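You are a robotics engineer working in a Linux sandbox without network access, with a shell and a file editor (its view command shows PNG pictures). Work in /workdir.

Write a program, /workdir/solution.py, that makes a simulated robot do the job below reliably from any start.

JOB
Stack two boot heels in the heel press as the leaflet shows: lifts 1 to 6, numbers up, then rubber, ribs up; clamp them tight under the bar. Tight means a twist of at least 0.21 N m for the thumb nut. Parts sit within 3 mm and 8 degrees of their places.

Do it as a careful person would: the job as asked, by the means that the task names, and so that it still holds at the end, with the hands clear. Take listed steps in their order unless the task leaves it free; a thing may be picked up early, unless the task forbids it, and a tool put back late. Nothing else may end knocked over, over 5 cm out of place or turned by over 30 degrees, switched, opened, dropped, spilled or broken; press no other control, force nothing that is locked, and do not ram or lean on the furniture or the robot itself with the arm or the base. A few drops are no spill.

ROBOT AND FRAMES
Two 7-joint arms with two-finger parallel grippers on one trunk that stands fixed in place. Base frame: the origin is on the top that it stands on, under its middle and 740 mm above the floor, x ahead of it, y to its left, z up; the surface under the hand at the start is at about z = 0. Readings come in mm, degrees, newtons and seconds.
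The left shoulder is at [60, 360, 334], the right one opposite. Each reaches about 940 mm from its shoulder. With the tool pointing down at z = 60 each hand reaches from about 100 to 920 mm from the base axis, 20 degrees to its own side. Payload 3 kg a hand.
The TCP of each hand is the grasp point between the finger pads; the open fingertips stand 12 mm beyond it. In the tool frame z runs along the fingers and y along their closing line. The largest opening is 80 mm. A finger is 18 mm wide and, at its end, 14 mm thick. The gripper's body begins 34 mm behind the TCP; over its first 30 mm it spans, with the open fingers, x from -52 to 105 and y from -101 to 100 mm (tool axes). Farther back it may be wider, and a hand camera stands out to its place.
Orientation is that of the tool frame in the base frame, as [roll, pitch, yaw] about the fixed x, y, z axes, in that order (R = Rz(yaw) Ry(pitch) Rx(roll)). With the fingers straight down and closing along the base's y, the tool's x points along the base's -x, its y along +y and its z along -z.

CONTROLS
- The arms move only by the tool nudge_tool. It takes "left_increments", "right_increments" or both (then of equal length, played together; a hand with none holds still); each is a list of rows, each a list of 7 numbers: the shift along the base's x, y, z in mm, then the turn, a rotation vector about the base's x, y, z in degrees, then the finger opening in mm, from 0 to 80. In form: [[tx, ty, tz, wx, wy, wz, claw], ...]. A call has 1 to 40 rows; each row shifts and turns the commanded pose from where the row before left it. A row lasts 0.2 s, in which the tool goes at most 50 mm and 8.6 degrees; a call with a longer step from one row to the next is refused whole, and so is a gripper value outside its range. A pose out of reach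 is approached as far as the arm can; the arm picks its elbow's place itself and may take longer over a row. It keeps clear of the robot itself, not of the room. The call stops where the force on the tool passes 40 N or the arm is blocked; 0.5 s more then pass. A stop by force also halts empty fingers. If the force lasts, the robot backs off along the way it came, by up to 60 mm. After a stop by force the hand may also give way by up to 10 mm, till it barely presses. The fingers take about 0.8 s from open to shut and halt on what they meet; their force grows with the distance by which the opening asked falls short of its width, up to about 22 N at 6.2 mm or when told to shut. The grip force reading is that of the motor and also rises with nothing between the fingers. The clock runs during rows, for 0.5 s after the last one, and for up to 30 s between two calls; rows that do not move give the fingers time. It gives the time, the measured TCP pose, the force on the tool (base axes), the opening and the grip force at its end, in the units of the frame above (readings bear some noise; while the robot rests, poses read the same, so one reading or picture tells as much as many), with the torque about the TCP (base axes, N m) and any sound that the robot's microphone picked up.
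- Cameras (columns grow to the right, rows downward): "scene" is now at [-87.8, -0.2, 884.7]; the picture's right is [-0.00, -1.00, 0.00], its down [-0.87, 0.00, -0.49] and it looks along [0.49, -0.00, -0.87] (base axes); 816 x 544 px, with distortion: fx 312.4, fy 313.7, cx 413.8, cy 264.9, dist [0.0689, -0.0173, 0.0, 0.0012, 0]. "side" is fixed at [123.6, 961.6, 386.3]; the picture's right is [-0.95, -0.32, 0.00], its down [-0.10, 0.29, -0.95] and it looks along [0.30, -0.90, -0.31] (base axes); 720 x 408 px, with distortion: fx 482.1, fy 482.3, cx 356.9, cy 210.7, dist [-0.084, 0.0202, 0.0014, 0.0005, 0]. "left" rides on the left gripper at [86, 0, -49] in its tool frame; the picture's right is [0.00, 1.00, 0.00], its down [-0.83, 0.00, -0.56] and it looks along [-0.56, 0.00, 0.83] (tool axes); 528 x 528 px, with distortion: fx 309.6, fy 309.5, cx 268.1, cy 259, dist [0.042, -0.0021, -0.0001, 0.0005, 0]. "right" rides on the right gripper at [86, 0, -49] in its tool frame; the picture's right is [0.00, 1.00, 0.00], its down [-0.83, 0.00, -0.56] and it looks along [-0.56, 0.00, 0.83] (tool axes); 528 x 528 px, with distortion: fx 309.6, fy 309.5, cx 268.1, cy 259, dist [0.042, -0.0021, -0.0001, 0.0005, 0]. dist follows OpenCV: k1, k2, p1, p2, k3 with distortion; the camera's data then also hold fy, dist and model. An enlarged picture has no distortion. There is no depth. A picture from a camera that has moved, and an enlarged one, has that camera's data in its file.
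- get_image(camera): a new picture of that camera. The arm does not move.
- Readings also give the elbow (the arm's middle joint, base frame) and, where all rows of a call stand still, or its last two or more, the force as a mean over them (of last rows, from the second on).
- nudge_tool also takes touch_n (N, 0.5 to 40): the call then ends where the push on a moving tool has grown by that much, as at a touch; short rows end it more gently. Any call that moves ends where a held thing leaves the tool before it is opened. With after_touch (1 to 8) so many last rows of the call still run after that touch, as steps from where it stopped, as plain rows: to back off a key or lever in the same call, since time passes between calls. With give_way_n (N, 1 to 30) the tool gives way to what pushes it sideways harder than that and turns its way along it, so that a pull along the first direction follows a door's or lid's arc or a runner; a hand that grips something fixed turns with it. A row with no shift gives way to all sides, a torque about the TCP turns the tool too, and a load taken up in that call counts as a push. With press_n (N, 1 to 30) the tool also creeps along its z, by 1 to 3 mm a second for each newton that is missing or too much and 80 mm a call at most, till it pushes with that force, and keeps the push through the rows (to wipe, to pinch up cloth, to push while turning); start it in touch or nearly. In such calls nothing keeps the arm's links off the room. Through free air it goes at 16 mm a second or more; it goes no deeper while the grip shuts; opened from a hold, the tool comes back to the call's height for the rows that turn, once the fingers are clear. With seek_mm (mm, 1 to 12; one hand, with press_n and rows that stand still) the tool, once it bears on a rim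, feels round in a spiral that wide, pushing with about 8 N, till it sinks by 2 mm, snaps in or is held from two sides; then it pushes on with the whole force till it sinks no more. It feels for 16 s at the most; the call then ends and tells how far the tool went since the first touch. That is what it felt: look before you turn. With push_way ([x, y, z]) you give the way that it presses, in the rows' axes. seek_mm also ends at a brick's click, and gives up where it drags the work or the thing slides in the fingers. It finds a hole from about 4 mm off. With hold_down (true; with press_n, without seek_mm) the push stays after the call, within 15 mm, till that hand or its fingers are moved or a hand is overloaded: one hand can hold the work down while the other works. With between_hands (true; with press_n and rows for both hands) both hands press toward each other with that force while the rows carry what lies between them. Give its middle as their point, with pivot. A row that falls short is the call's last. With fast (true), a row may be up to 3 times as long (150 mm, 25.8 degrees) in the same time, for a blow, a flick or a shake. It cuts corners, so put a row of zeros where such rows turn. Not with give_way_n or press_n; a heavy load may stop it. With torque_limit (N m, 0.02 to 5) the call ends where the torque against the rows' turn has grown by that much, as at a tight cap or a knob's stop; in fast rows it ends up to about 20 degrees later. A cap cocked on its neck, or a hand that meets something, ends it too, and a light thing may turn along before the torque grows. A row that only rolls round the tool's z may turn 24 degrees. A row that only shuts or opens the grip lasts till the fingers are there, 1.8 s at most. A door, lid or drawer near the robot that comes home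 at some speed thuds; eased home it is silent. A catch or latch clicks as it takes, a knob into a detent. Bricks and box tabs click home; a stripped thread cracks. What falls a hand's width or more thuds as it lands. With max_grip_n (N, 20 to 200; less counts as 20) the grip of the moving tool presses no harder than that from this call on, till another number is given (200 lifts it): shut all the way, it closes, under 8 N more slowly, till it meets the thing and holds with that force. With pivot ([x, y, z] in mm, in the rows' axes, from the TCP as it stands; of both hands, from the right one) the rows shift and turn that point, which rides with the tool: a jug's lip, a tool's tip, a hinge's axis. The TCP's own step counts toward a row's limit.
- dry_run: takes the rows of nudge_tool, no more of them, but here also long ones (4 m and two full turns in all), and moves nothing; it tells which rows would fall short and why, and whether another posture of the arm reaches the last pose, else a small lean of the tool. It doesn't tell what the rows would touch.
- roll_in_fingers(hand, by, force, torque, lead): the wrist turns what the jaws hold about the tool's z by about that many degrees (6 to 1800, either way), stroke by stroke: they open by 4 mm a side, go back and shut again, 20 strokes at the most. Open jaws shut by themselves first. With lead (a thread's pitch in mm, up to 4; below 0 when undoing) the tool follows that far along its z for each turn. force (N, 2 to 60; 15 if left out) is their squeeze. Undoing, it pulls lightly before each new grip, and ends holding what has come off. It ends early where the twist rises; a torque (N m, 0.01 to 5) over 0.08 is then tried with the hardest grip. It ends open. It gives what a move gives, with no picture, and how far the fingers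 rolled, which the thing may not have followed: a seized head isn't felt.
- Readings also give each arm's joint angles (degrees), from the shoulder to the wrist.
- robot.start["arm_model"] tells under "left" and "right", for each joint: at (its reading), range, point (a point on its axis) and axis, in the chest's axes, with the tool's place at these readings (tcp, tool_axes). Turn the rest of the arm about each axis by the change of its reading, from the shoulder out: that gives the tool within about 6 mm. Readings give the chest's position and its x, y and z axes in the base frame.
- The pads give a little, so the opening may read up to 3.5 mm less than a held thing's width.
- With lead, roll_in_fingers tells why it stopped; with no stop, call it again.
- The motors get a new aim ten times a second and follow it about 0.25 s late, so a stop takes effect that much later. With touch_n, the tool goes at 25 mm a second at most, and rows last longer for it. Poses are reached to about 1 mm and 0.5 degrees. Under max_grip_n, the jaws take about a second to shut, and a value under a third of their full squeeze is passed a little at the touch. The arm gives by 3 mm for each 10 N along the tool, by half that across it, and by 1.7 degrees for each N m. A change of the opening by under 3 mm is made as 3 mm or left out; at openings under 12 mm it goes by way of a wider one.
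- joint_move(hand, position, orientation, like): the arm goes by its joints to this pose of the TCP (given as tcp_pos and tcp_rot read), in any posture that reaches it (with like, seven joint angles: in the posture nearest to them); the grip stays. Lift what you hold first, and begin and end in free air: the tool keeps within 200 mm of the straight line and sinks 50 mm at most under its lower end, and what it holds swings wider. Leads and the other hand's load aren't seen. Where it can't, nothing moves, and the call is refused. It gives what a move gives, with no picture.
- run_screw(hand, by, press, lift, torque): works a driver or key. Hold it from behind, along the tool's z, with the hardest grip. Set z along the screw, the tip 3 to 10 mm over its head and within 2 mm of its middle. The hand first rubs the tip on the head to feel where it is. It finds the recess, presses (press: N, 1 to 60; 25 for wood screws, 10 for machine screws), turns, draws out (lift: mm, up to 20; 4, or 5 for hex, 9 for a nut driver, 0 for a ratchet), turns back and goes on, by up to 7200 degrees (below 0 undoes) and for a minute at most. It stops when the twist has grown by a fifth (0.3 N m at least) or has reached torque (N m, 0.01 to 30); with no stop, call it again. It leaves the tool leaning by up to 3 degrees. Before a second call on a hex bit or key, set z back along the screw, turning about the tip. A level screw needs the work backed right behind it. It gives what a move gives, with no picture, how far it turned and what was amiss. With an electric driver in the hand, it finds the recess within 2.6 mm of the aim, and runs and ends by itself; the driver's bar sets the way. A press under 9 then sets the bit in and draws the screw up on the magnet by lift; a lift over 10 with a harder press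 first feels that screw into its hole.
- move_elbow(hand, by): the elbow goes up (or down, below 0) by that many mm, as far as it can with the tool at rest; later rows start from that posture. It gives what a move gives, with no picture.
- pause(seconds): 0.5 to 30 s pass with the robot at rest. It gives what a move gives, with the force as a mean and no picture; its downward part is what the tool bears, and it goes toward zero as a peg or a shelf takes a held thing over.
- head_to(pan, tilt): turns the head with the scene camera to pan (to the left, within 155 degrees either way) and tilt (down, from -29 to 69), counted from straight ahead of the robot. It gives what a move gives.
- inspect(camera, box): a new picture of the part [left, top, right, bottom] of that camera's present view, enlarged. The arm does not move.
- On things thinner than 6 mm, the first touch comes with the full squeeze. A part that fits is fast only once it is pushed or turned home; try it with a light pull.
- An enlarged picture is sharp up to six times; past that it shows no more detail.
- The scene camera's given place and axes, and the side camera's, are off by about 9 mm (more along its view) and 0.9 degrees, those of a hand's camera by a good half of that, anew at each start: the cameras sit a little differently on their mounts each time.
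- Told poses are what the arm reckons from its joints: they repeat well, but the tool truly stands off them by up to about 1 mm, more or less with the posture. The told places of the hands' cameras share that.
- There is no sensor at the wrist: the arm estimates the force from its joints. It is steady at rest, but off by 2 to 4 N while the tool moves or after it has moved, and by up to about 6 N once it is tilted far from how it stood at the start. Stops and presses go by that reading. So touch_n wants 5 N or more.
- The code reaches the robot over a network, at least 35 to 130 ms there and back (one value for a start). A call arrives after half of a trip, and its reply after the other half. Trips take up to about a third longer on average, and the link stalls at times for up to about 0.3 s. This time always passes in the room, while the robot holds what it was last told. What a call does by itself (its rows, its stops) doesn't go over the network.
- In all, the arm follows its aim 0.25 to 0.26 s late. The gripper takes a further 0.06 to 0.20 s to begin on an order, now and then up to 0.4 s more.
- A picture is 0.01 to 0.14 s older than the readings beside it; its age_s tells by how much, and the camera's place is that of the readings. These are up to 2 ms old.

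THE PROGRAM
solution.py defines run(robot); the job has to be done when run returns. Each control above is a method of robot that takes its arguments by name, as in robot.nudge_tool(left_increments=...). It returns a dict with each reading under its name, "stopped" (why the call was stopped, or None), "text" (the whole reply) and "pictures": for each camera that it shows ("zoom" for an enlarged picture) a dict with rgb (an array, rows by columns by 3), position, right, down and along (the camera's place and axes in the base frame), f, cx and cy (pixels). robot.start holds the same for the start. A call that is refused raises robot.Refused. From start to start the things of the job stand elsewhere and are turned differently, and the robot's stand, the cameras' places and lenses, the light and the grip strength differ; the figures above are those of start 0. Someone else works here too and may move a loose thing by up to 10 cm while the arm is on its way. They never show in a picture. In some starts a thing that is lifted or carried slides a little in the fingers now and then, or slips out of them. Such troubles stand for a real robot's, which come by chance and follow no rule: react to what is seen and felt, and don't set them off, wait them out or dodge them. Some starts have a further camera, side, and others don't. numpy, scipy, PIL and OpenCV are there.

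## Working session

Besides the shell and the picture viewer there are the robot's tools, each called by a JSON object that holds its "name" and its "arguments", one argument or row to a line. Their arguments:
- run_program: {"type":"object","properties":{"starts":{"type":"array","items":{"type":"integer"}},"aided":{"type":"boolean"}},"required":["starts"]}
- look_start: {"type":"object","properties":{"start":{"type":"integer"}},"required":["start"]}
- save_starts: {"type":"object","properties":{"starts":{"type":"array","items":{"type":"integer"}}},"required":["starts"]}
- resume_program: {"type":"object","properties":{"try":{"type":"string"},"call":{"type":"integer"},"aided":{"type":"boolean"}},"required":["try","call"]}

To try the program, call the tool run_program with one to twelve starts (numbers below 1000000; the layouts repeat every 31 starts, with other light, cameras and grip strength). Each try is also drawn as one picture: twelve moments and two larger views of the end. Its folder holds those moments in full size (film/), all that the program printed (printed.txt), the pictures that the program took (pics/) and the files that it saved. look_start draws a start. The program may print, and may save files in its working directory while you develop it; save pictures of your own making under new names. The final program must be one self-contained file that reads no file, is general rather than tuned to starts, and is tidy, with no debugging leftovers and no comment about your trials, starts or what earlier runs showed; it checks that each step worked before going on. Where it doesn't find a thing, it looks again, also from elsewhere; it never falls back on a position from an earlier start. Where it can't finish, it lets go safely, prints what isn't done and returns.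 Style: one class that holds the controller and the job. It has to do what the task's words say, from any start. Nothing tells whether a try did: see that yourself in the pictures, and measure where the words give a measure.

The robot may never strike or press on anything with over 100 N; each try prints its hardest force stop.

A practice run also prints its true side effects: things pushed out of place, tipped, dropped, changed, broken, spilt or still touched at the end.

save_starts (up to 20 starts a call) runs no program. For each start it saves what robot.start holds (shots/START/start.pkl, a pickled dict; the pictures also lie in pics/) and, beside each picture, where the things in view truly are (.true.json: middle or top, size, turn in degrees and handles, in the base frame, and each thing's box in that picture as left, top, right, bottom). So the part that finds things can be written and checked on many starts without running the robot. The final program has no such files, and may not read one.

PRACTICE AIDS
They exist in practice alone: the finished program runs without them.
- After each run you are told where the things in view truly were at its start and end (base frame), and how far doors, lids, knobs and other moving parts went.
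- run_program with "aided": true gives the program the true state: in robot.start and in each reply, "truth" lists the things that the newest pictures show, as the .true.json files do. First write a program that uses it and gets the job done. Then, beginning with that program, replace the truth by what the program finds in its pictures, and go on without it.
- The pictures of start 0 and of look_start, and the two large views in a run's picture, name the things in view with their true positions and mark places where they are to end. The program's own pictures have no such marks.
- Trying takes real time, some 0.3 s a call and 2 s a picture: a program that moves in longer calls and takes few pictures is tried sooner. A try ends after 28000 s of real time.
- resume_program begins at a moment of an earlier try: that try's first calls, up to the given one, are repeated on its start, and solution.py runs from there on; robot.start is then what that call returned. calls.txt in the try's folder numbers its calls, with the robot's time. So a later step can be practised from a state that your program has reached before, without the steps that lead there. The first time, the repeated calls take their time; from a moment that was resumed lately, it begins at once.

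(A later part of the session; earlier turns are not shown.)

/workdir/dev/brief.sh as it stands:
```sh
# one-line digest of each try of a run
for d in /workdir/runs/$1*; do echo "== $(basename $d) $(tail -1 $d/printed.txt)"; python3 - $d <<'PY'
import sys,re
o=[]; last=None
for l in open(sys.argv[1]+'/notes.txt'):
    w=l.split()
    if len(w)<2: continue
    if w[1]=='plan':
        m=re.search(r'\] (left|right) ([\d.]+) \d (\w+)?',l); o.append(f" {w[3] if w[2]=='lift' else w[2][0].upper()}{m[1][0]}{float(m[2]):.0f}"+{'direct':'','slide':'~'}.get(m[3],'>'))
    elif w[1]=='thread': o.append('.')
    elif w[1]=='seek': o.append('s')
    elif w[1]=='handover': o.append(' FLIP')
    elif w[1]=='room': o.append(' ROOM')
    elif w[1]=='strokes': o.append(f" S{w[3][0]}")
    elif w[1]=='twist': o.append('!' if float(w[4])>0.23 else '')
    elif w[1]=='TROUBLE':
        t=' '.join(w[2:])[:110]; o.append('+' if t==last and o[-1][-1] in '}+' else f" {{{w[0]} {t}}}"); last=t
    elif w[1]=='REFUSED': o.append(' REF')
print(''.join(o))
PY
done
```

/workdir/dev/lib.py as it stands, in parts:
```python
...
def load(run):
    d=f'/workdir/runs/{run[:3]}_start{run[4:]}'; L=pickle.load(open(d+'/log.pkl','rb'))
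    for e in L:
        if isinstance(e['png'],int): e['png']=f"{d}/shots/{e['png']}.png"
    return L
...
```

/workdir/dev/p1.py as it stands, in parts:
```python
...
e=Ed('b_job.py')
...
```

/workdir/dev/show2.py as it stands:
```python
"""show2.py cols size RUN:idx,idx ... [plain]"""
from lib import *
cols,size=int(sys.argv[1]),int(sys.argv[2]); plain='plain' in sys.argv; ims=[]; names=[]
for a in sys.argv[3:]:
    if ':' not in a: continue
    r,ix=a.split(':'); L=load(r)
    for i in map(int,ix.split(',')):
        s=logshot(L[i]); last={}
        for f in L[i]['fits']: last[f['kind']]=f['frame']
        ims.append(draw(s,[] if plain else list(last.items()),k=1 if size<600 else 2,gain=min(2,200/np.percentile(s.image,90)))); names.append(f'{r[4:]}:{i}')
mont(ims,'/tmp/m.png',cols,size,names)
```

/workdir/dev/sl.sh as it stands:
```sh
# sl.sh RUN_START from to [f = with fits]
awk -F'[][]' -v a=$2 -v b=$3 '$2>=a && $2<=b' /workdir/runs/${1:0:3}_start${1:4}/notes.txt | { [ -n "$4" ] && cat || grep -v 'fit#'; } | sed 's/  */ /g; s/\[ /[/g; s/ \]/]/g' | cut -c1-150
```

```bash
cd /workdir/dev; cat lib.py | head -70; cat why.py; bash sl.sh 035_15 178 192; grep -h -A3 "seek" /workdir/runs/035_start{12,15,17}/notes.txt | cut -c1-200 | head -30
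```

```text
import sys,pickle,time,json,glob
exec(compile(open('/workdir/dev/src/a_head.py').read()+open('/workdir/dev/src/b_job.py').read(),'/workdir/dev/main.py','exec'))
from mont import mont
np.set_printoptions(precision=2,suppress=True,linewidth=170)
def tool_of(st,h):
    T=np.eye(4); T[:3,:3]=Rotation.from_euler('xyz',st[h+'_tcp_rot'],degrees=True).as_matrix(); T[:3,3]=st[h+'_tcp_pos']; return T
def mkshot(e,mount=np.eye(4)):
    p=e['pic']; st=e['state']; eye=np.eye(4); eye[:3]=np.c_[p['right'],p['down'],p['along'],p['position']]
    U,_,V=np.linalg.svd(eye[:3,:3]); eye[:3,:3]=U@V
    eye=eye@mount; S=[]
    for h in HANDS:
        g=gripper_spheres(st[h+'_gripper_width'])
        if h==e['cam']: g=g[len(HAND_SPHERES):]; S.append(np.c_[carry(tool_of(st,h),g[:,1:4]),g[:,4]])
        else: g=np.r_[ARM_SPHERES,g]; S.append(np.c_[arm_spheres(h,np.array(st[h+'_joint angles']),g),g[:,4]])
    im=p['rgb'].astype(np.float32)
    return Record(eye=eye,focal=p['f'],centre=np.array([p['cx'],p['cy']]),image=im,slopes=slopes(im,1.0),spheres=np.concatenate(S))
def xyy(T): return np.r_[T[:3,3],turn_of(T)]
def draw(shot,items,k=2,blockers=(),gain=1.5):
    im=cv2.resize(np.clip(shot.image*gain,0,255).astype(np.uint8),None,fx=k,fy=k,interpolation=cv2.INTER_CUBIC)
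    for kind,T in items:
        l,s=edges(kind,carry(inv(T),shot.eye[None,:3,3])); P=carry(T,l[:,0]); v=visible(shot,P,blockers); uv=project(shot,P)[0]
        for q,so,vi in zip(uv,s,v):
            if abs(q).max()<3000: cv2.circle(im,tuple(np.round(((q+.5)*k-.5)*16).astype(int)),16,[(255,0,0),(255,255,0),(0,255,255),(255,0,255)][so] if vi else (0,0,255),-1,cv2.LINE_AA,4)
    return im

def truth(s):
    out=[]
    for f in sorted(glob.glob(f'/workdir/shots/{s}/pics/*.true.json')):
      for t in json.load(open(f))['things']:
        n=t['name']; k={'heel press':'press','rubber top piece':'rubber','clamp bar':'bar','thumb nut':'nut'}.get(n)
        if n=='heel lift': k=HEEL[round((62-t['size'][1])/3)]
        T=pose((*t['centre'][:2],0),(0,0,t['yaw']))
        if k and not any(k==a and norm(T-b)<5 for a,b in out): out.append((k,T))
    return out
class Fake:
    class Refused(Exception): pass
    def __init__(s,n): s.start=pickle.load(open(f'/workdir/shots/{n}/start.pkl','rb'))
def say(*a): pass
def logshot(e):
    im=(cv2.imread(e['png']) if isinstance(e['png'],str) else cv2.imdecode(e['png'],1)).astype(np.float32)
    return Record(eye=e['eye'],focal=e['focal'],centre=e['centre'],image=im,slopes=slopes(im,1.0),spheres=e['spheres'])
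def load(run):
    d=f'/workdir/runs/{run[:3]}_start{run[4:]}'; L=pickle.load(open(d+'/log.pkl','rb'))
    for e in L:
        if isinstance(e['png'],int): e['png']=f"{d}/shots/{e['png']}.png"
    return L
def ASIDE(a): return 0
from lib import *
LEAF=pickle.load(open('/workdir/dev/leaf.pkl','rb')); NUTS=pickle.load(open('/workdir/dev/nuts.pkl','rb'))
def setup(n):
    job=HeelPressJob(Fake(n)); T=truth(n); job.press=[f for k,f in T if k=='press'][0]
    job.loose=[Record(kind=k,frame=f) for k,f in T if k not in('press','nut')]
    N=list(NUTS[n]); N+= [N[0]+(55,10,0)]*(2-len(N))
    job.loose+=[Record(kind='nut',frame=pose(p)) for p in N]
    job.leaflet=LEAF[n]
    return job
def gapparts(job,hand,joints):
    self=job
    spheres = np.r_[ARM_SPHERES, HAND_SPHERES[WRIST_SPHERES]]
    centres, links, radii = arm_spheres(hand, joints, spheres), spheres[:, 0], spheres[:, 4]
    near, far = np.nonzero((links[:, None] <= 1) & (links >= 4) | (links[:, None] <= 3) & (links == 7))
    own = norm(centres[:, near] - centres[:, far], axis=2) - radii[near] - radii[far]
    mast = np.hypot(centres[..., 0] + 10, centres[..., 1]) - radii - 45
    apart=np.max([(norm(centres[:, :, None] - other, axis=3) - radii[:, None] - radii).min((1,2)) for other in arm_spheres(OTHER[hand], PARKED, spheres)],0)
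    upper = (links >= 2) & (links < 7)
    room = gaps(self.fixtures() + [box((0, 0, 0), (2000, 2000, 20))], centres[:, upper], radii[upper])
    return np.c_[own.min(1), mast.min(1), apart - 8, room - 10]
def diag(job,hand,tool):
    j=solve_joints(hand,tool)
    if not len(j): return 'noIK'
    G=gapparts(job,hand,j); s=job.strain(hand,j).min(1); i=s.argmin() if s.min()<99 else G.min(1).argmax()
    return f"s{s[i]:.0f} {'omar'[G[i].argmin()]}{G[i].min():.0f}"
if __name__=='__main__':
    n=int(sys.argv[1]); job=setup(n); x,y=map(float,sys.argv[2:4]); print(xyy(job.press),job.leaflet[:3,3])
    th=min(job.loose,key=lambda t:norm(t.frame[:2,3]-(x,y))); print(th.kind,xyy(th.frame))
    seat=[s for s in seats() if s.kind==th.kind and (s.side*(inv(job.press)@th.frame)[0,3]>=0 if th.kind!='nut' else s.side<0)][0]
    for s in seats():
        if s.kind==th.kind: break
        job.placed.append(s); job.loose=[t for t in job.loose if t.kind!=s.kind]
    boxes=job.fixtures()+job.things(th)
    for g in GRIPS[th.kind]:
        t=g.tool; yaw=round(np.degrees(np.arctan2(-t[0,1],t[1,1]))); lean=round(np.degrees(np.arcsin(t[2,0]))); o=f'{yaw:4d}{lean:4d}'
        for sym in SYMMETRY[th.kind][:6:(2 if th.kind=='nut' else 1)]:
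          for nm,F in [x for x in (('pick',th.frame),('put',job.press@seat.frame)) if x[0]==sys.argv[4]]:
            low=F@pose(turn=sym*UP)@g.tool; hs=np.arange(0,CRUISE-low[2,3],3.)
            sl=UP if nm=='put' else low[:3,2]/low[2,2]
            bs=[b for b in boxes if carry(b.frame,b.half[None]*UP)[0,2]>F[2,3]+3]
            c=np.array([job.hand_gap(pose(np.outer(hs,sl))@low,g.width+ROOM,[b]) for b in bs]); stop=hs[c.min(0)<2.5].max(initial=-3)+3
            o+=f"  {nm} gap{c.min():4.0f} b{c.min(1).argmin():<2d} stop{stop:3.0f} L {diag(job,'left',low):9s}{diag(job,'left',pose(hs[-1]*sl)@low):9s} R {diag(job,'right',low):9s}{diag(job,'right',pose(hs[-1]*sl)@low):9s}|"
        if not (sys.argv[4]=='pick' and o.count('noIK')>=2 and 'sinf' not in o and ' s' not in o.replace(' stop','')): print(o,g.width.round(),t[:2,3].round())
[178] nudge r t320 [362.7 -155.5 15.7] q [22 21 8 148 15 29 17] F [-1. -1.6 1.] w 40.50 
[178] handover 4.15 [114. -65. -62. 156. 57. -14. -140.] [16. -12. -6. 141. 76. 89. -68.] [359.99 -156.2]
[179] nudge r t325 [405.7 -155.9 135.4] q [21 5 7 143 11 50 19] F [-1.9 -1. -1.2] w 40.50 
[180] joint r t330 [399.6 -16. 440.3] q [103 -55 -51 155 48 -3 -120] [0. -1. -1. 1. -7. -1. 6.] F [-0.2 0.8 0.9] w 40.30 
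[181] joint r t331 [399.1 -15.7 380.4] q [113 -64 -63 159 43 -13 -127] [-2. 1. -2. 2. -14. 1. 12.] F [-0.6 2.3 1.9] w 40.30 
[183] joint l t335 [426.5 94.7 395.8] q [15 -13 -5 141 76 89 -67] [-1. -0. 1. 0. 0. -0. 0.] F [0.7 0.8 -0.4] w 49.40 
[184] nudge l t337 [406.4 33.3 381.8] q [19 -14 2 143 83 78 -63] F [1.8 0.1 -0.4] w 56.30 
[185] nudge l t339 [400.4 9.9 376.2] q [21 -13 4 143 86 75 -64] F [-0.4 0.5 0.6] w 56.30 
[186] nudge l t341 [401.2 12.2 379.8] q [21 -13 3 143 86 76 -64] F [0. 1.9 1.5] w 0.00 stopped in row 2 (left hand): the held thing left the tool; the
[187] nudge l t343 [400.9 11.8 379.4] q [21 -13 3 143 86 76 -64] F [0.9 0.3 1.5] w 79.80 
[188] nudge l t345 [423.9 96.6 400.3] q [15 -16 -4 142 76 86 -62] F [0.3 0. -0.3] w 79.80 
[188] TROUBLE the left hand did not get there (out of reach)
[189] joint l t349 [297.5 778.1 340.4] q [-78 -12 18 130 0 62 -20] [2. 0. -2. -0. -0. 0. 0.] F [2.4 0. -0.5] w 79.80 
[190] joint r t354 [401.7 -156.3 133.1] q [30 5 -2 144 12 49 18] [7. -0. -7. 0. 1. -0. -0.] F [-1.5 -0.8 0.4] w 40.10 
[191] nudge r t355 [369.9 -156.5 45.2] q [31 16 0 148 17 34 15] F [-1.1 -0.2 0.7] w 40.10 
[192] nudge r t358 [359.2 -156.4 15.8] q [30 21 2 148 20 29 14] F [-1.3 -0.2 1.] w 40.10 
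[69] seek time: 131.6
left_tcp_pos: [297.9, 777.7, 340.0]
left_tcp_rot: [176.3, -2.3, -139.3]
left_contact_force: [0.9, 1.5, 0.3]
--
[65] seek time: 117.4
left_tcp_pos: [298.6, 777.3, 339.9]
left_tcp_rot: [176.5, -2.0, -139.8]
left_contact_force: [2.0, 0.1, 1.4]
--
[141] seek time: 247.9
left_tcp_pos: [298.0, 778.3, 339.9]
left_tcp_rot: [176.5, -1.9, -139.7]
left_contact_force: [0.8, -0.7, 1.4]
--
[131] seek time: 238.4
left_tcp_pos: [310.7, 766.9, 281.2]
left_tcp_rot: [-166.8, -3.4, -141.6]
left_contact_force: [1.6, 1.2, -0.1]
```

```bash
cd /workdir/dev; grep -h "plan" /workdir/runs/035_start12/notes.txt | head -4; grep -h "plan" /workdir/runs/035_start15/notes.txt | head -3;  bash sl.sh 035_15 70 80 f | grep -v "lift [35]"; grep -E "^\[(78|85|103)\].*fit#.*lift 1" /workdir/runs/035_start12/notes.txt | cut -c1-140;  python3 - <<'E'
from lib import *
L=load('035_12'); print([(i,e['call']) for i,e in enumerate(L) if 76<e['call']<90])
E
```

```text
[47] plan lift 1 1 [ 493.89 -183.35] right 4.18 0 direct [267.  55.] [-31.   0. 177.] [-0. -0.]
[73] plan lift 1 -1 [177.72 404.61] left 10.33 0 slide [249. 441.] [-39.  39.  84.] [ 0. 19.]
[100] plan lift 1 -1 [177.74 404.5 ] left 9.72 0 slide [249. 441.] [-39.  39.  84.] [ 0. 19.]
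[125] plan lift 1 -1 [178.22 404.69] left 9.71 0 slide [250. 442.] [-39.  39.  84.] [ 0. 19.]
[44] plan lift 1 1 [ 363.87 -250.41] right 3.85 0 direct [224.  61.] [-31.   0. 177.] [-0. -0.]
[69] plan lift 1 -1 [171.72 294.34] right 8.99 0 slide [217. 332.] [ -21.  -12. -119.] [10. 16.]
[79] plan lift 1 -1 [201.07 340.74] left 6.63 0 direct [235. 145.] [-39.  39.  84.] [ 0. -0.]
[70] joint r t126 [224.2 266.9 133.4] q [59 32 14 107 20 40 -96] [-2. 0. 3. 0. -2. -0. 1.] F [-1.9 -0.9 -1.1] w 68.70 
[71] nudge r t127 [203. 277.3 67.2] q [61 40 15 105 19 34 -96] F [-0.6 -0.9 -0.1] w 7.10 
[72] fit#26 lift 1 at [172.5 294.2 -0.3] d [0.1 -1.2 -0.3 0. 0. 0.4] seen 1.00 match 0.99 holes 1.00
[72] face lift 1 21.708815
[73] nudge r t129 [195.8 282.1 42.4] q [62 43 15 104 18 32 -96] F [-0.7 -0.6 1.1] w 7.10 
[74] nudge r t131 [189. 284.9 22.5] q [64 46 14 102 20 30 -97] F [-1.3 -0.2 0.4] w 7.10 
[75] nudge r t133 [189.3 286.3 22.] q [64 46 14 102 20 30 -97] F [-3.2 -1.6 8.2] w 7.10 
[76] nudge r t136 [217.5 332.6 21.7] q [64 53 12 88 17 38 -94] F [-2.8 -3.7 9.4] w 7.10 
[77] nudge r t138 [217.5 332.3 25.1] q [64 53 12 88 16 38 -94] F [-0.6 -0.4 -1.3] w 7.10 
[78] nudge r t141 [252.3 313.4 134.3] q [46 43 30 93 0 46 -85] F [-0.5 0.2 -0.9] w 7.10 
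[79] fit#27 lift 2 at [255.3 282.6 0.] d [-0.9 -5. 0. 0. 0. 4.5] seen 1.00 match 0.45 holes 0.50
[79] fit#27 lift 4 at [253.7 281.6 0.] d [0.4 -6.4 0. -0. 0. -0.6] seen 1.00 match 0.36 holes 0.58
[79] fit#27 lift 6 at [258.1 281.5 0.] d [0.3 -2.1 0. 0. -0. -2.4] seen 1.00 match 0.27 holes 0.08
[79] fit#27 lift 1 at [201.1 340.7 -0.] d [-0.3 -0.9 -0. 0. -0. 0.8] seen 1.00 match 0.99 holes 1.00
[79] plan lift 1 -1 [201.07 340.74] left 6.63 0 direct [235. 145.] [-39. 39. 84.] [0. -0.]
[80] joint r t145 [542.3 -303. 350.8] q [2 -10 0 127 14 66 -56] [2. 0. -2. -0. -0. -0. 0.] F [0.1 1.7 -1.] w 7.10 
[78]   fit#27 lift 1 at [177.8 404.5   0. ] d [ 0.2  0.   0.   0.  -0.  -0.3] seen 1.00 match 0.91 holes 0.96
[85]   fit#28 lift 1 at [159.4 399.    0. ] d [-0.6  1.7  0.   0.   0.   3.4] seen 1.00 match 0.42 holes 0.19
[103]   fit#38 lift 1 at [177.7 404.2   0.2] d [ 0.2 -0.2  0.2 -0.  -0.  -0.1] seen 1.00 match 0.92 holes 0.96
[(27, 78), (28, 85), (29, 88)]
```

```bash
cd /workdir/dev; grep -A22 "seek time" /workdir/runs/035_start12/notes.txt | head -8 | cut -c1-100; bash sl.sh 035_12 64 73; bash sl.sh 035_15 137 144; ls /workdir/runs/035_start12/film
```

```text
[69] seek time: 131.6
left_tcp_pos: [297.9, 777.7, 340.0]
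left_tcp_rot: [176.3, -2.3, -139.3]
left_contact_force: [0.9, 1.5, 0.3]
left_mean force: [0.85, 1.49, 0.12]
left_wrist_torque: [-0.14, 0.12, 0.0]
left_gripper_width: 79.9
left_grasp_force: 0.1
[64] thread [-0.01 -0.33 46.74] 0.91 9.00
[65] nudge r t123 [269. 54.1 87.6] q [66 20 -1 131 -12 49 -17] F [-0.5 -0.2 -0.4] w 60.50 
[67] nudge r t124 [269.3 53.5 81.3] q [66 20 -1 131 -12 48 -17] F [-0.1 1.2 2.6] w 60.50 
[68] nudge r t126 [269.1 54.4 76.7] q [66 21 0 130 -12 47 -17] F [1.1 0.7 1.] w 60.50 stopped in row 5 (right hand): the force on the tool changed by 
[69] nudge r t132 [268. 55.9 30.1] q [66 28 0 129 -13 42 -15] F [-0.5 0.4 3.] w 60.50 stopped in row 2 (right hand): it sank and bears again, or is he
[69] seek time: 131.6
[70] thread [-1.86 -0.88 -0.08] 0.95 9.00
[71] nudge r t133 [268.1 55.9 30.] q [66 28 0 129 -13 42 -15] F [-0.5 0.4 3.3] w 68.40 
[72] nudge r t135 [268.1 55.4 134.7] q [65 14 1 130 -11 55 -18] F [0.6 0.8 1.] w 68.40 
[73] seated lift 1 [0.21 0.48 -0.13] [0.31 0.22 -0.24] 0.93 0.77
[73] checkpoint 1
[73] plan lift 1 -1 [177.72 404.61] left 10.33 0 slide [249. 441.] [-39. 39. 84.] [0. 19.]
[137] nudge r t240 [232.8 199.8 111.] q [70 25 2 119 -3 36 -68] F [-0.7 -0.7 -2.5] w 28.60 
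[139] nudge r t242 [231.9 199.7 105.4] q [70 26 3 119 -3 35 -68] F [-0.5 -1. -0.3] w 28.60 
[140] nudge r t244 [231.9 200.2 101.4] q [70 26 3 119 -3 35 -68] F [-1. -0.8 0.8] w 28.60 stopped in row 5 (right hand): the force on the tool changed
[141] nudge r t248 [230.5 202.2 93.1] q [70 28 3 119 -3 34 -68] F [-1.1 -1.7 0.3] w 28.60 stopped in row 2 (right hand): it sank and bears again, or i
[141] seek time: 247.9
[142] thread [2.39 -0.11 7.91] 0.86 0.00
[143] nudge r t249 [230.4 202.2 93.1] q [70 28 3 119 -3 34 -68] F [-1.1 -2. -0.3] w 36.50 
[144] nudge r t251 [230.7 202. 135.4] q [69 23 4 119 -3 38 -68] F [-0.9 -0.8 -2.8] w 36.50 
00_0s.png
01_38s.png
02_66s.png
03_103s.png
04_132s.png
05_190s.png
06_241s.png
07_345s.png
08_429s.png
09_595s.png
10_699s.png
11_785s.png
```

```bash
cd /workdir/dev; for s in 43 44 5; do ls /workdir/runs/034_start$s | tr '\n' ' '; echo; done; bash brief.sh 034 2>/dev/null | cut -c1-700; grep -n "def grip" -A32 src_bak2/b_job.py | sed -n 1,60p
```

```text
calls.txt film film.png log.pkl notes.txt pics printed.txt solution.py state_00.pkl state_01.pkl state_02.pkl state_03.pkl state_04.pkl state_05.pkl state_06.pkl state_07.pkl state_08.pkl state_09.pkl state_10.pkl state_11.pkl state_12.pkl state_13.pkl state_14.pkl state_15.pkl state_16.pkl state_17.pkl 
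pics printed.txt solution.py state_00.pkl state_01.pkl 
calls.txt film film.png log.pkl notes.txt pics printed.txt solution.py state_00.pkl state_01.pkl state_02.pkl state_03.pkl state_04.pkl state_05.pkl state_06.pkl state_07.pkl state_08.pkl state_09.pkl state_10.pkl state_11.pkl state_12.pkl state_13.pkl state_14.pkl state_15.pkl state_16.pkl state_17.pkl 
== 034_start10 calls 289 pictures 82 real 1065
 1l1> 1r2. 1l9. 2r6. 2l5. 3r2 {[153] the lift 3 is no longer where it lay} 3r2. 3l12. 4r2. 4l18 {[237] the lift 4 does not sit as it should in the fingers} 4l21. {[271] the left hand did not get there (out of reach)}++++++++++++++++++
== 034_start15 Trying again: neither hand can bring the lift 1 to the press.
== 034_start17 calls 1119 pictures 214 real 3988
 1l1> 1r2 {[76] the lift 1 slipped out of the fingers} 1r1> {[90] the lift 1 is no longer where it lay} 1r2> 1r7 {[121] the lift 1 slipped out of the fingers} 1r0> 1l5. 1l10. 2l5. 2l5. 3r2. 3l1> 3r2. 4r4. 4l5. 5l2> 5r3. 5l6. 6l0> 6r2. 6l1> 6r2. Rr5. Rl3> Rr2. ROOM {[515] the right hand did not get there (out of reach)} ROOM Br13 {[539] the bar is no longer where it lay} Br13. Nr0. Nr3 REF REF REF REF REF {[603] joint_move was refused: it found no way there; nothing moved} REF Nr3 REF. Sr Sr! Sr Sl! Sr!! Sl!! Sr!! Sl {[1096] the left hand did not get there (out of reach)}+ Sr!!
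== 034_start19 calls 905 pictures 177 real 3357
 1r2. 1l5. 2r2. 2l7. 3r2. 3l1> 3r2. 4r2. 4l11> 4r2. 5r2. 5l5. 6r2. 6l1> 6r2. Rr1.. Rl4> Rr2. ROOM Br10 {[414] the bar is no longer where it lay} Br13. Nr0.... {[474] the nut does not go on} Nr0. Nr2. Sr Sr Sr Sr Sr!! Sr!! Sr!! Sr!!
== 034_start24 Trying again: joint_move was refused: it found no way there; nothing moved.
== 034_start33 calls 729 pictures 138 real 2993
 1r4. 1l6. 2l3. 2l1. 3l2. 3l3. 4l2. 4r4. 5r2. 5l2. 6l2. 6r2. Rr2. Rr1. Bl1> Br1. Nr0. Nr0. Sr! Sr Sr Sr! Sr!! Sr! Sr!! Sr!!
== 034_start35 calls 688 pictures 221 real 2185
 1r4. 1r4. 2r2. 2r2. 3l2. 3l4. 4l2. 4r12. 5r2> 5r2. 5l2. 6l2. 6l3. Rl2. Rr3. Br0> Br0 {[346] the bar or the press has shifted} Br0.... {[394] the bar does not go on} Bl0.. {[435] the bar or the press has shifted} Br2.... {[483] the bar does not go on} Bl2.... {[531] the bar does not go on} Br3.... {[578] the bar does not go on} Br3 {[606] the bar or the press has shifted} Br0 {[633] the bar or the press has shifted} Bl4.... {[679] the bar does not go on}
== 034_start39 calls 1093 pictures 172 real 3887
 1r2. 1r3. 2r4. 2r2. 3l2. 3l5. 4l2. 4r2. 5r2. 5l3. 6l2. 6l2> 6r2. Rr2. Rr2. Br0. Nr1. Nr0. Sl Sr Sl Sr! Sl Sr!! Sl Sr! Sl Sr Sl!! Sr Sl Sr!! Sl Sr
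== 034_start43 calls 897 pictures 204 real 3321
 1r4. 1l18> 1r2. 2r4. 2l3. 3l3. 3l4. 4l2. 4r18.... {[230] the lift 4 does not go on} REF 4r7 {[254] a finger met something beside the lift 4} 4r12. 5r2. 5r2. 6r2. 6r2 {[340] the lift 6 is no longer where it lay} 6r2. Rl2. Rr3. Bl17> Br4.... {[462] the bar does not go on} Br3. Nr0. Nr0 {[519] the nut has shifted} Nr0. Sr! Sr Sr Sr!! Sr!! Sr!! Sr! Sr!!
== 034_start44 Trying again: the lift 1 is not to be seen.
== 034_start45 calls 815 pictures 190 real 3199
 1r5.... 1l7. 2l3. 2l3. 3r8. 3r4. 4r2 {[178] the lift 4 is no longer where it lay} 4r2. 4r19> 4r2. 5r2. 5r2. 6r2. 6r1> 6r2. Rr2. Rr9 {[352] the rubber does not sit as it should in the fingers} Rl1> Rr2 {[394] the rubber does not sit as it should in the fingers} Rr2.. Br1. Nr1. Nr0.... {[500] the nut does not go on} Nr0. Sr! Sr Sr! Sr!! Sr!! Sr!!
== 034_start5 calls 795 pictures 174 real 3205
 1r2. 1r19> {[67] the lift 1 is no longer where it lay} 1r2. 2r2. 2r2. 3l2. 3l2. 4l2. 4r10. 5r3. 5r3. 6r2. 6r3. Rl2. Rl2. Br1. Nr2... Nr0.... {[407] the nut does not go on} Nr0.... Sr Sr Sr Sr! Sr!! Sr!! Sr!! Sr!!
20:def grip(kind, yaw, lean, cost, offset=0, skew=0):
21-    """A way to hold a thing, with the fingertips just off the table. Only a sure grip serves to put
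22-    it in the press: in a skewed one a heel turns, and one near its end can only slide the bar."""
23-    height = 13.3 + 12 * (np.cos(np.radians(lean)) - 1) + 9 * abs(np.sin(np.radians(lean)))
24-    x, y, _ = carry(pose(turn=-(yaw + skew) * UP), SHAPES[kind].rim[:, 0]).T
25-    offset += (0.3 if yaw % 180 else 0.15) * abs(skew) * np.sign(x[abs(y).argmax()])
26-    between = y[abs(x - offset) < 10]
27-    tool = pose(turn=(yaw + skew) * UP) @ stance(0, lean, (offset, (between.min() + between.max()) / 2, height))
28-    return Record(tool=tool, width=np.ptp(between), cost=cost, sure=not skew and (offset < 60 if kind == "bar" else not offset))
29-
30-
31:def grips(kind):
32-    """Ways to hold a thing, the handiest first."""
33-    if kind == "nut":
34-        ways = [grip(kind, 0, lean, lean / 12) for lean in (0, 15, 30, 42)]
35-    elif kind == "bar":
36-        ways = [grip(kind, 0, lean, abs(lean - 20) / 8, offset)
37-                for lean, offset in product((10, 20, 30, 42), (80, 103))]
38-        for lean, offset in product((10, 20, 30, 42), (-16, -4, 10, 22, 34, 46, 58)):
39-            sagging, holes_hidden = offset + lean > 90, offset > 1.3 * lean - 20
40-            cost = abs(lean - 20) / 8 + abs(offset + 4) / 6 + 3 * holes_hidden
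41-            ways += [] if sagging else [grip(kind, 0, lean, cost, offset)]
42-    else:
43-        ways = []
44-        for yaw, lean, offset, skew in product((90, 0, 180, -90), (-30, -20, -10, 0, 10, 20, 30, 40, 50),
45-                                               (0, -8, 8), (0, -12, 12, -25, 25)):
46-            cost = abs(lean - 20) / 8 + 2 * (yaw != 90) + abs(offset) * 0.8 + abs(skew) ** 0.5 * 2.4
47-            ways += [grip(kind, yaw, lean, cost, offset, skew)] if not offset or abs(lean - 10) > 25 else []
48-    return sorted(ways, key=lambda way: way.cost)
49-
50-
51-def seats():
52-    """Each part's place in the press, in the leaflet's order."""
53-    def seat(kind, side, place, entry, slack=2.0):
54-        """entry: the top of what it goes onto. slack, proud: how far above its place it may
55-        stop, and does stand. tried: whether a part has been let go there. twists: felt on it."""
56-        return Record(kind=kind, side=side, frame=pose(place), entry=entry, slack=slack, proud=0.0,
57-                      tried=False, twists=[])
58-
59-    height, sides = PLATE_TOP, (1, -1)
60-    for kind in HEEL:
61-        size = SHAPES[kind].size
62-        for side in sides:
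63-            yield seat(kind, side, (side * HEEL_X, FLAT_EDGE_Y + size[1] / 2, height), PIN_TOP)
```

```bash
cd /workdir/dev; python3 show2.py 3 500 035_12:27,28 035_44:25 plain
```

```text
(no output)
```

View /tmp/m.png

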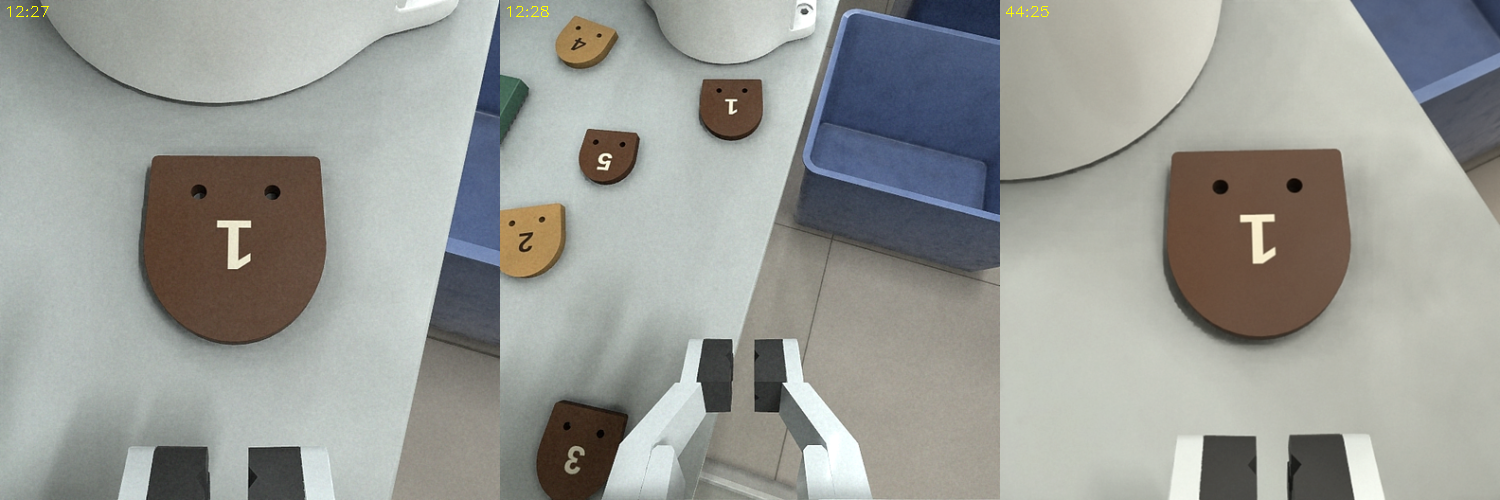

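{"name": "run_program", "arguments": {
  "starts": [12,44,5]
}}

```text
start 12: the program ran to its end; ended at 283 s after 169 calls; force stops 0; side effects: none; picture: runs/036_start12/film.png
truly, at the start (base frame, mm): heel press middle [261.0, 97.0, 44.0], turned -88.0 degrees; heel lift middle [178.0, 403.0, 4.0], turned -74.0 degrees; heel lift middle [496.0, -181.0, 4.0], turned -121.0 degrees; heel lift middle [225.0, -73.0, 4.0], turned -106.0 degrees; heel lift middle [347.0, 283.0, 4.0], turned -65.0 degrees; heel lift middle [113.0, -113.0, 4.0], turned -62.0 degrees; heel lift middle [473.0, 387.0, 4.0], turned -85.0 degrees; heel lift middle [321.0, -65.0, 4.0], turned -84.0 degrees; heel lift middle [148.0, 239.0, 4.0], turned -97.0 degrees; heel lift middle [452.0, 0.0, 4.0], turned -128.0 degrees; heel lift middle [257.0, 314.0, 4.0], turned -79.0 degrees; heel lift middle [475.0, 279.0, 4.0], turned -108.0 degrees; heel lift middle [416.0, -80.0, 4.0], turned -100.0 degrees; rubber top piece middle [422.0, 187.0, 3.0], turned -95.0 degrees; rubber top piece middle [242.0, -188.0, 3.0], turned -64.0 degrees; clamp bar middle [346.0, 97.0, 6.0], turned -90.0 degrees
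truly, at the end (base frame, mm): heel press middle [261.0, 97.0, 44.0], turned -88.0 degrees; heel lift middle [178.0, 403.0, 4.0], turned -74.0 degrees; heel lift middle [503.0, -176.0, 4.0], turned -121.0 degrees; heel lift middle [225.0, -73.0, 4.0], turned -106.0 degrees; heel lift middle [347.0, 283.0, 4.0], turned -65.0 degrees; heel lift middle [113.0, -113.0, 4.0], turned -62.0 degrees; heel lift middle [473.0, 387.0, 4.0], turned -85.0 degrees; heel lift middle [321.0, -65.0, 4.0], turned -84.0 degrees; heel lift middle [148.0, 239.0, 4.0], turned -97.0 degrees; heel lift middle [452.0, 0.0, 4.0], turned -128.0 degrees; heel lift middle [257.0, 314.0, 4.0], turned -79.0 degrees; heel lift middle [475.0, 279.0, 4.0], turned -108.0 degrees; heel lift middle [416.0, -80.0, 4.0], turned -100.0 degrees; rubber top piece middle [422.0, 187.0, 3.0], turned -95.0 degrees; rubber top piece middle [242.0, -188.0, 3.0], turned -64.0 degrees; clamp bar middle [346.0, 97.0, 6.0], turned -90.0 degrees
rss0 102
prepared 147
12 raw 147
survey 247
survey 322
lift 1 [ 493.86 -183.33] 80.86834852708334
-20 7 8 left asked [-10.3   6.2] moved [-8.5  6. ] rss 294
0 7 8 left asked [ -6.2 -10.3] moved [ -5.  -10.3] rss 298
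20 7 8 left asked [ 6.2 10.3] moved [7.5 8.7] rss 298
35 7 8 left asked [ -6.2 -10.2] moved [-5.4 -9.4] rss 300
42 7 8 left asked [10.6  5.7] moved [11.4  6.4] rss 304
50 7 8 left asked [-10.6  -5.7] moved [0.2 0.7] rss 305
50 7 15 left asked [10.6  5.7] moved [0.1 0.4] rss 307
50 0 8 left asked [-10.6  -5.7] moved [-0.1  0.9] rss 311
35 0 8 left asked [10.6  5.7] moved [9.8 4.1] rss 312
placed 0
calls 169 pictures 46 real 195 cpu 40 MB 362

start 44: the program ran to its end; ended at 266 s after 164 calls; force stops 0; side effects: none; picture: runs/036_start44/film.png
truly, at the start (base frame, mm): heel press middle [246.0, 100.0, 44.0], turned -97.0 degrees; heel lift middle [182.0, 394.0, 4.0], turned -115.0 degrees; heel lift middle [448.0, -214.0, 4.0], turned -121.0 degrees; heel lift middle [143.0, -77.0, 4.0], turned -69.0 degrees; heel lift middle [348.0, 276.0, 4.0], turned -86.0 degrees; heel lift middle [243.0, -163.0, 4.0], turned -93.0 degrees; heel lift middle [461.0, 410.0, 4.0], turned -106.0 degrees; heel lift middle [320.0, -86.0, 4.0], turned -76.0 degrees; heel lift middle [138.0, 179.0, 4.0], turned -101.0 degrees; heel lift middle [466.0, 11.0, 4.0], turned -112.0 degrees; heel lift middle [306.0, 389.0, 4.0], turned -112.0 degrees; heel lift middle [452.0, 266.0, 4.0], turned -103.0 degrees; heel lift middle [395.0, -86.0, 4.0], turned -89.0 degrees; rubber top piece middle [427.0, 169.0, 3.0], turned -95.0 degrees; rubber top piece middle [319.0, -208.0, 3.0], turned -129.0 degrees; clamp bar middle [346.0, 84.0, 6.0], turned -93.0 degrees
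truly, at the end (base frame, mm): heel press middle [246.0, 100.0, 44.0], turned -97.0 degrees; heel lift middle [182.0, 394.0, 4.0], turned -115.0 degrees; heel lift middle [434.0, -219.0, 4.0], turned -122.0 degrees; heel lift middle [143.0, -77.0, 4.0], turned -69.0 degrees; heel lift middle [348.0, 276.0, 4.0], turned -86.0 degrees; heel lift middle [243.0, -163.0, 4.0], turned -93.0 degrees; heel lift middle [461.0, 410.0, 4.0], turned -106.0 degrees; heel lift middle [320.0, -86.0, 4.0], turned -76.0 degrees; heel lift middle [138.0, 179.0, 4.0], turned -101.0 degrees; heel lift middle [466.0, 11.0, 4.0], turned -112.0 degrees; heel lift middle [306.0, 389.0, 4.0], turned -112.0 degrees; heel lift middle [452.0, 266.0, 4.0], turned -103.0 degrees; heel lift middle [395.0, -86.0, 4.0], turned -89.0 degrees; rubber top piece middle [427.0, 169.0, 3.0], turned -95.0 degrees; rubber top piece middle [319.0, -208.0, 3.0], turned -129.0 degrees; clamp bar middle [346.0, 84.0, 6.0], turned -93.0 degrees
rss0 102
prepared 147
12 raw 147
survey 242
survey 305
lift 1 [ 446.56 -214.38] 99.12385999547546
-20 7 8 right asked [10.6  5.7] moved [11.3  5.8] rss 279
0 7 8 right asked [-12.    0.4] moved [-11.2   1.4] rss 283
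20 7 8 right asked [-10.6  -5.7] moved [-8.2 -5.6] rss 284
35 7 8 right asked [ 6.3 10.2] moved [ 7.1 11.3] rss 286
42 7 8 right asked [ -6.3 -10.2] moved [-5.2 -9.5] rss 289
50 7 8 right asked [ 0.3 12. ] moved [-0.   0.8] rss 290
50 7 15 right asked [ -0.3 -12. ] moved [0.3 0.4] rss 292
50 0 8 right asked [ 0.3 12. ] moved [0.  0.6] rss 296
35 0 8 right asked [ -6.3 -10.2] moved [-5.2 -8.4] rss 297
placed 0
calls 164 pictures 46 real 189 cpu 38 MB 348

start 5: the program ran to its end; ended at 275 s after 165 calls; force stops 0; side effects: none; picture: runs/036_start5/film.png
truly, at the start (base frame, mm): heel press middle [226.0, 108.0, 44.0], turned -119.0 degrees; heel lift middle [184.0, 382.0, 4.0], turned -119.0 degrees; heel lift middle [415.0, -238.0, 4.0], turned -78.0 degrees; heel lift middle [262.0, -65.0, 4.0], turned -91.0 degrees; heel lift middle [331.0, 292.0, 4.0], turned -96.0 degrees; heel lift middle [170.0, -146.0, 4.0], turned -110.0 degrees; heel lift middle [419.0, 368.0, 4.0], turned -135.0 degrees; heel lift middle [356.0, -98.0, 4.0], turned -86.0 degrees; heel lift middle [188.0, 280.0, 4.0], turned -109.0 degrees; heel lift middle [482.0, 22.0, 4.0], turned -69.0 degrees; heel lift middle [304.0, 399.0, 4.0], turned -99.0 degrees; heel lift middle [499.0, 269.0, 4.0], turned -98.0 degrees; heel lift middle [445.0, -64.0, 4.0], turned -109.0 degrees; rubber top piece middle [422.0, 263.0, 3.0], turned -72.0 degrees; rubber top piece middle [286.0, -180.0, 3.0], turned -105.0 degrees; clamp bar middle [366.0, 88.0, 6.0], turned -86.0 degrees
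truly, at the end (base frame, mm): heel press middle [226.0, 108.0, 44.0], turned -119.0 degrees; heel lift middle [184.0, 382.0, 4.0], turned -119.0 degrees; heel lift middle [404.0, -245.0, 4.0], turned -78.0 degrees; heel lift middle [262.0, -65.0, 4.0], turned -91.0 degrees; heel lift middle [331.0, 292.0, 4.0], turned -96.0 degrees; heel lift middle [170.0, -146.0, 4.0], turned -110.0 degrees; heel lift middle [419.0, 368.0, 4.0], turned -135.0 degrees; heel lift middle [356.0, -98.0, 4.0], turned -86.0 degrees; heel lift middle [188.0, 280.0, 4.0], turned -109.0 degrees; heel lift middle [482.0, 22.0, 4.0], turned -69.0 degrees; heel lift middle [304.0, 399.0, 4.0], turned -99.0 degrees; heel lift middle [499.0, 269.0, 4.0], turned -98.0 degrees; heel lift middle [445.0, -64.0, 4.0], turned -109.0 degrees; rubber top piece middle [422.0, 263.0, 3.0], turned -72.0 degrees; rubber top piece middle [286.0, -180.0, 3.0], turned -105.0 degrees; clamp bar middle [366.0, 88.0, 6.0], turned -86.0 degrees
rss0 102
prepared 147
12 raw 147
survey 242
survey 306
lift 1 [ 411.84 -239.5 ] 117.78830531572746
-20 7 8 left asked [-7.9  9. ] moved [-7.2  8.1] rss 279
0 7 8 left asked [-11.4   3.8] moved [-9.4  3.2] rss 283
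20 7 8 left asked [ 7.9 -9. ] moved [ 7.2 -9.5] rss 284
35 7 8 left asked [9.  7.9] moved [9.5 7.5] rss 286
42 7 8 right asked [ -3.8 -11.4] moved [ -3.6 -10.3] rss 290
50 7 8 right asked [ 4.  11.3] moved [-0.4  0.3] rss 291
50 7 15 right asked [ -4.  -11.3] moved [-0.   0.1] rss 293
50 0 8 right asked [ 4.  11.3] moved [-0.3  0.2] rss 297
35 0 8 right asked [-9.1 -7.8] moved [-7.1 -5.4] rss 297
placed 0
calls 165 pictures 45 real 188 cpu 38 MB 348
```

```bash
cd /workdir/runs; grep -l "held thing left" */notes.txt; for f in $(grep -l "held thing left" */notes.txt); do echo $f; grep -v "fit#" $f | grep -B2 "held thing left" | sed 's/  */ /g' | cut -c1-130; done | tail -40
```

```text
034_start17/notes.txt
035_start15/notes.txt
035_start44/notes.txt
034_start17/notes.txt
[74] nudge r t146 [402.1 53.6 16.2] q [ 30 41 16 110 13 53 34] F [ 1.9 0. -1. ] w 65.00 
[75] nudge r t147 [402.2 53.6 16.3] q [ 30 41 16 110 13 53 34] F [ 1.8 0.1 -0.9] w 56.20 
[76] nudge r t150 [471.7 54.5 135.3] q [27 34 15 99 12 71 34] F [ 0.9 -0.4 -2.2] w 27.60 stopped in row 12 (right hand): the held 
--
[119] nudge r t248 [400.7 52. 16.6] q [ 32 40 14 111 14 53 33] F [ 1.3 0.7 -1.7] w 65.00 
[120] nudge r t250 [400.7 52. 16.7] q [ 32 40 14 111 14 53 33] F [ 1.1 0.8 -1.6] w 56.20 
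[121] nudge r t251 [438.2 52.4 80.3] q [ 30 36 13 106 14 62 33] F [ 1.7 0.6 -1.4] w 24.70 stopped in row 6 (right hand): the held 
035_start15/notes.txt
[184] nudge l t337 [406.4 33.3 381.8] q [ 19 -14 2 143 83 78 -63] F [ 1.8 0.1 -0.4] w 56.30 
[185] nudge l t339 [400.4 9.9 376.2] q [ 21 -13 4 143 86 75 -64] F [-0.4 0.5 0.6] w 56.30 
[186] nudge l t341 [401.2 12.2 379.8] q [ 21 -13 3 143 86 76 -64] F [0. 1.9 1.5] w 0.00 stopped in row 2 (left hand): the held thi
035_start44/notes.txt
[87] nudge r t175 [222.6 409.2 16.8] q [64 71 16 56 20 52 82] F [-2. -0.6 1.1] w 64.80 
[88] nudge r t176 [222.7 409.3 16.9] q [64 71 16 56 20 52 82] F [-2.1 -0.5 1.2] w 56.40 
[89] nudge r t178 [254.2 394.5 76.6] q [60 62 16 63 20 55 82] F [-2.3 -0.5 -0.4] w 0.00 stopped in row 6 (right hand): the held th
```

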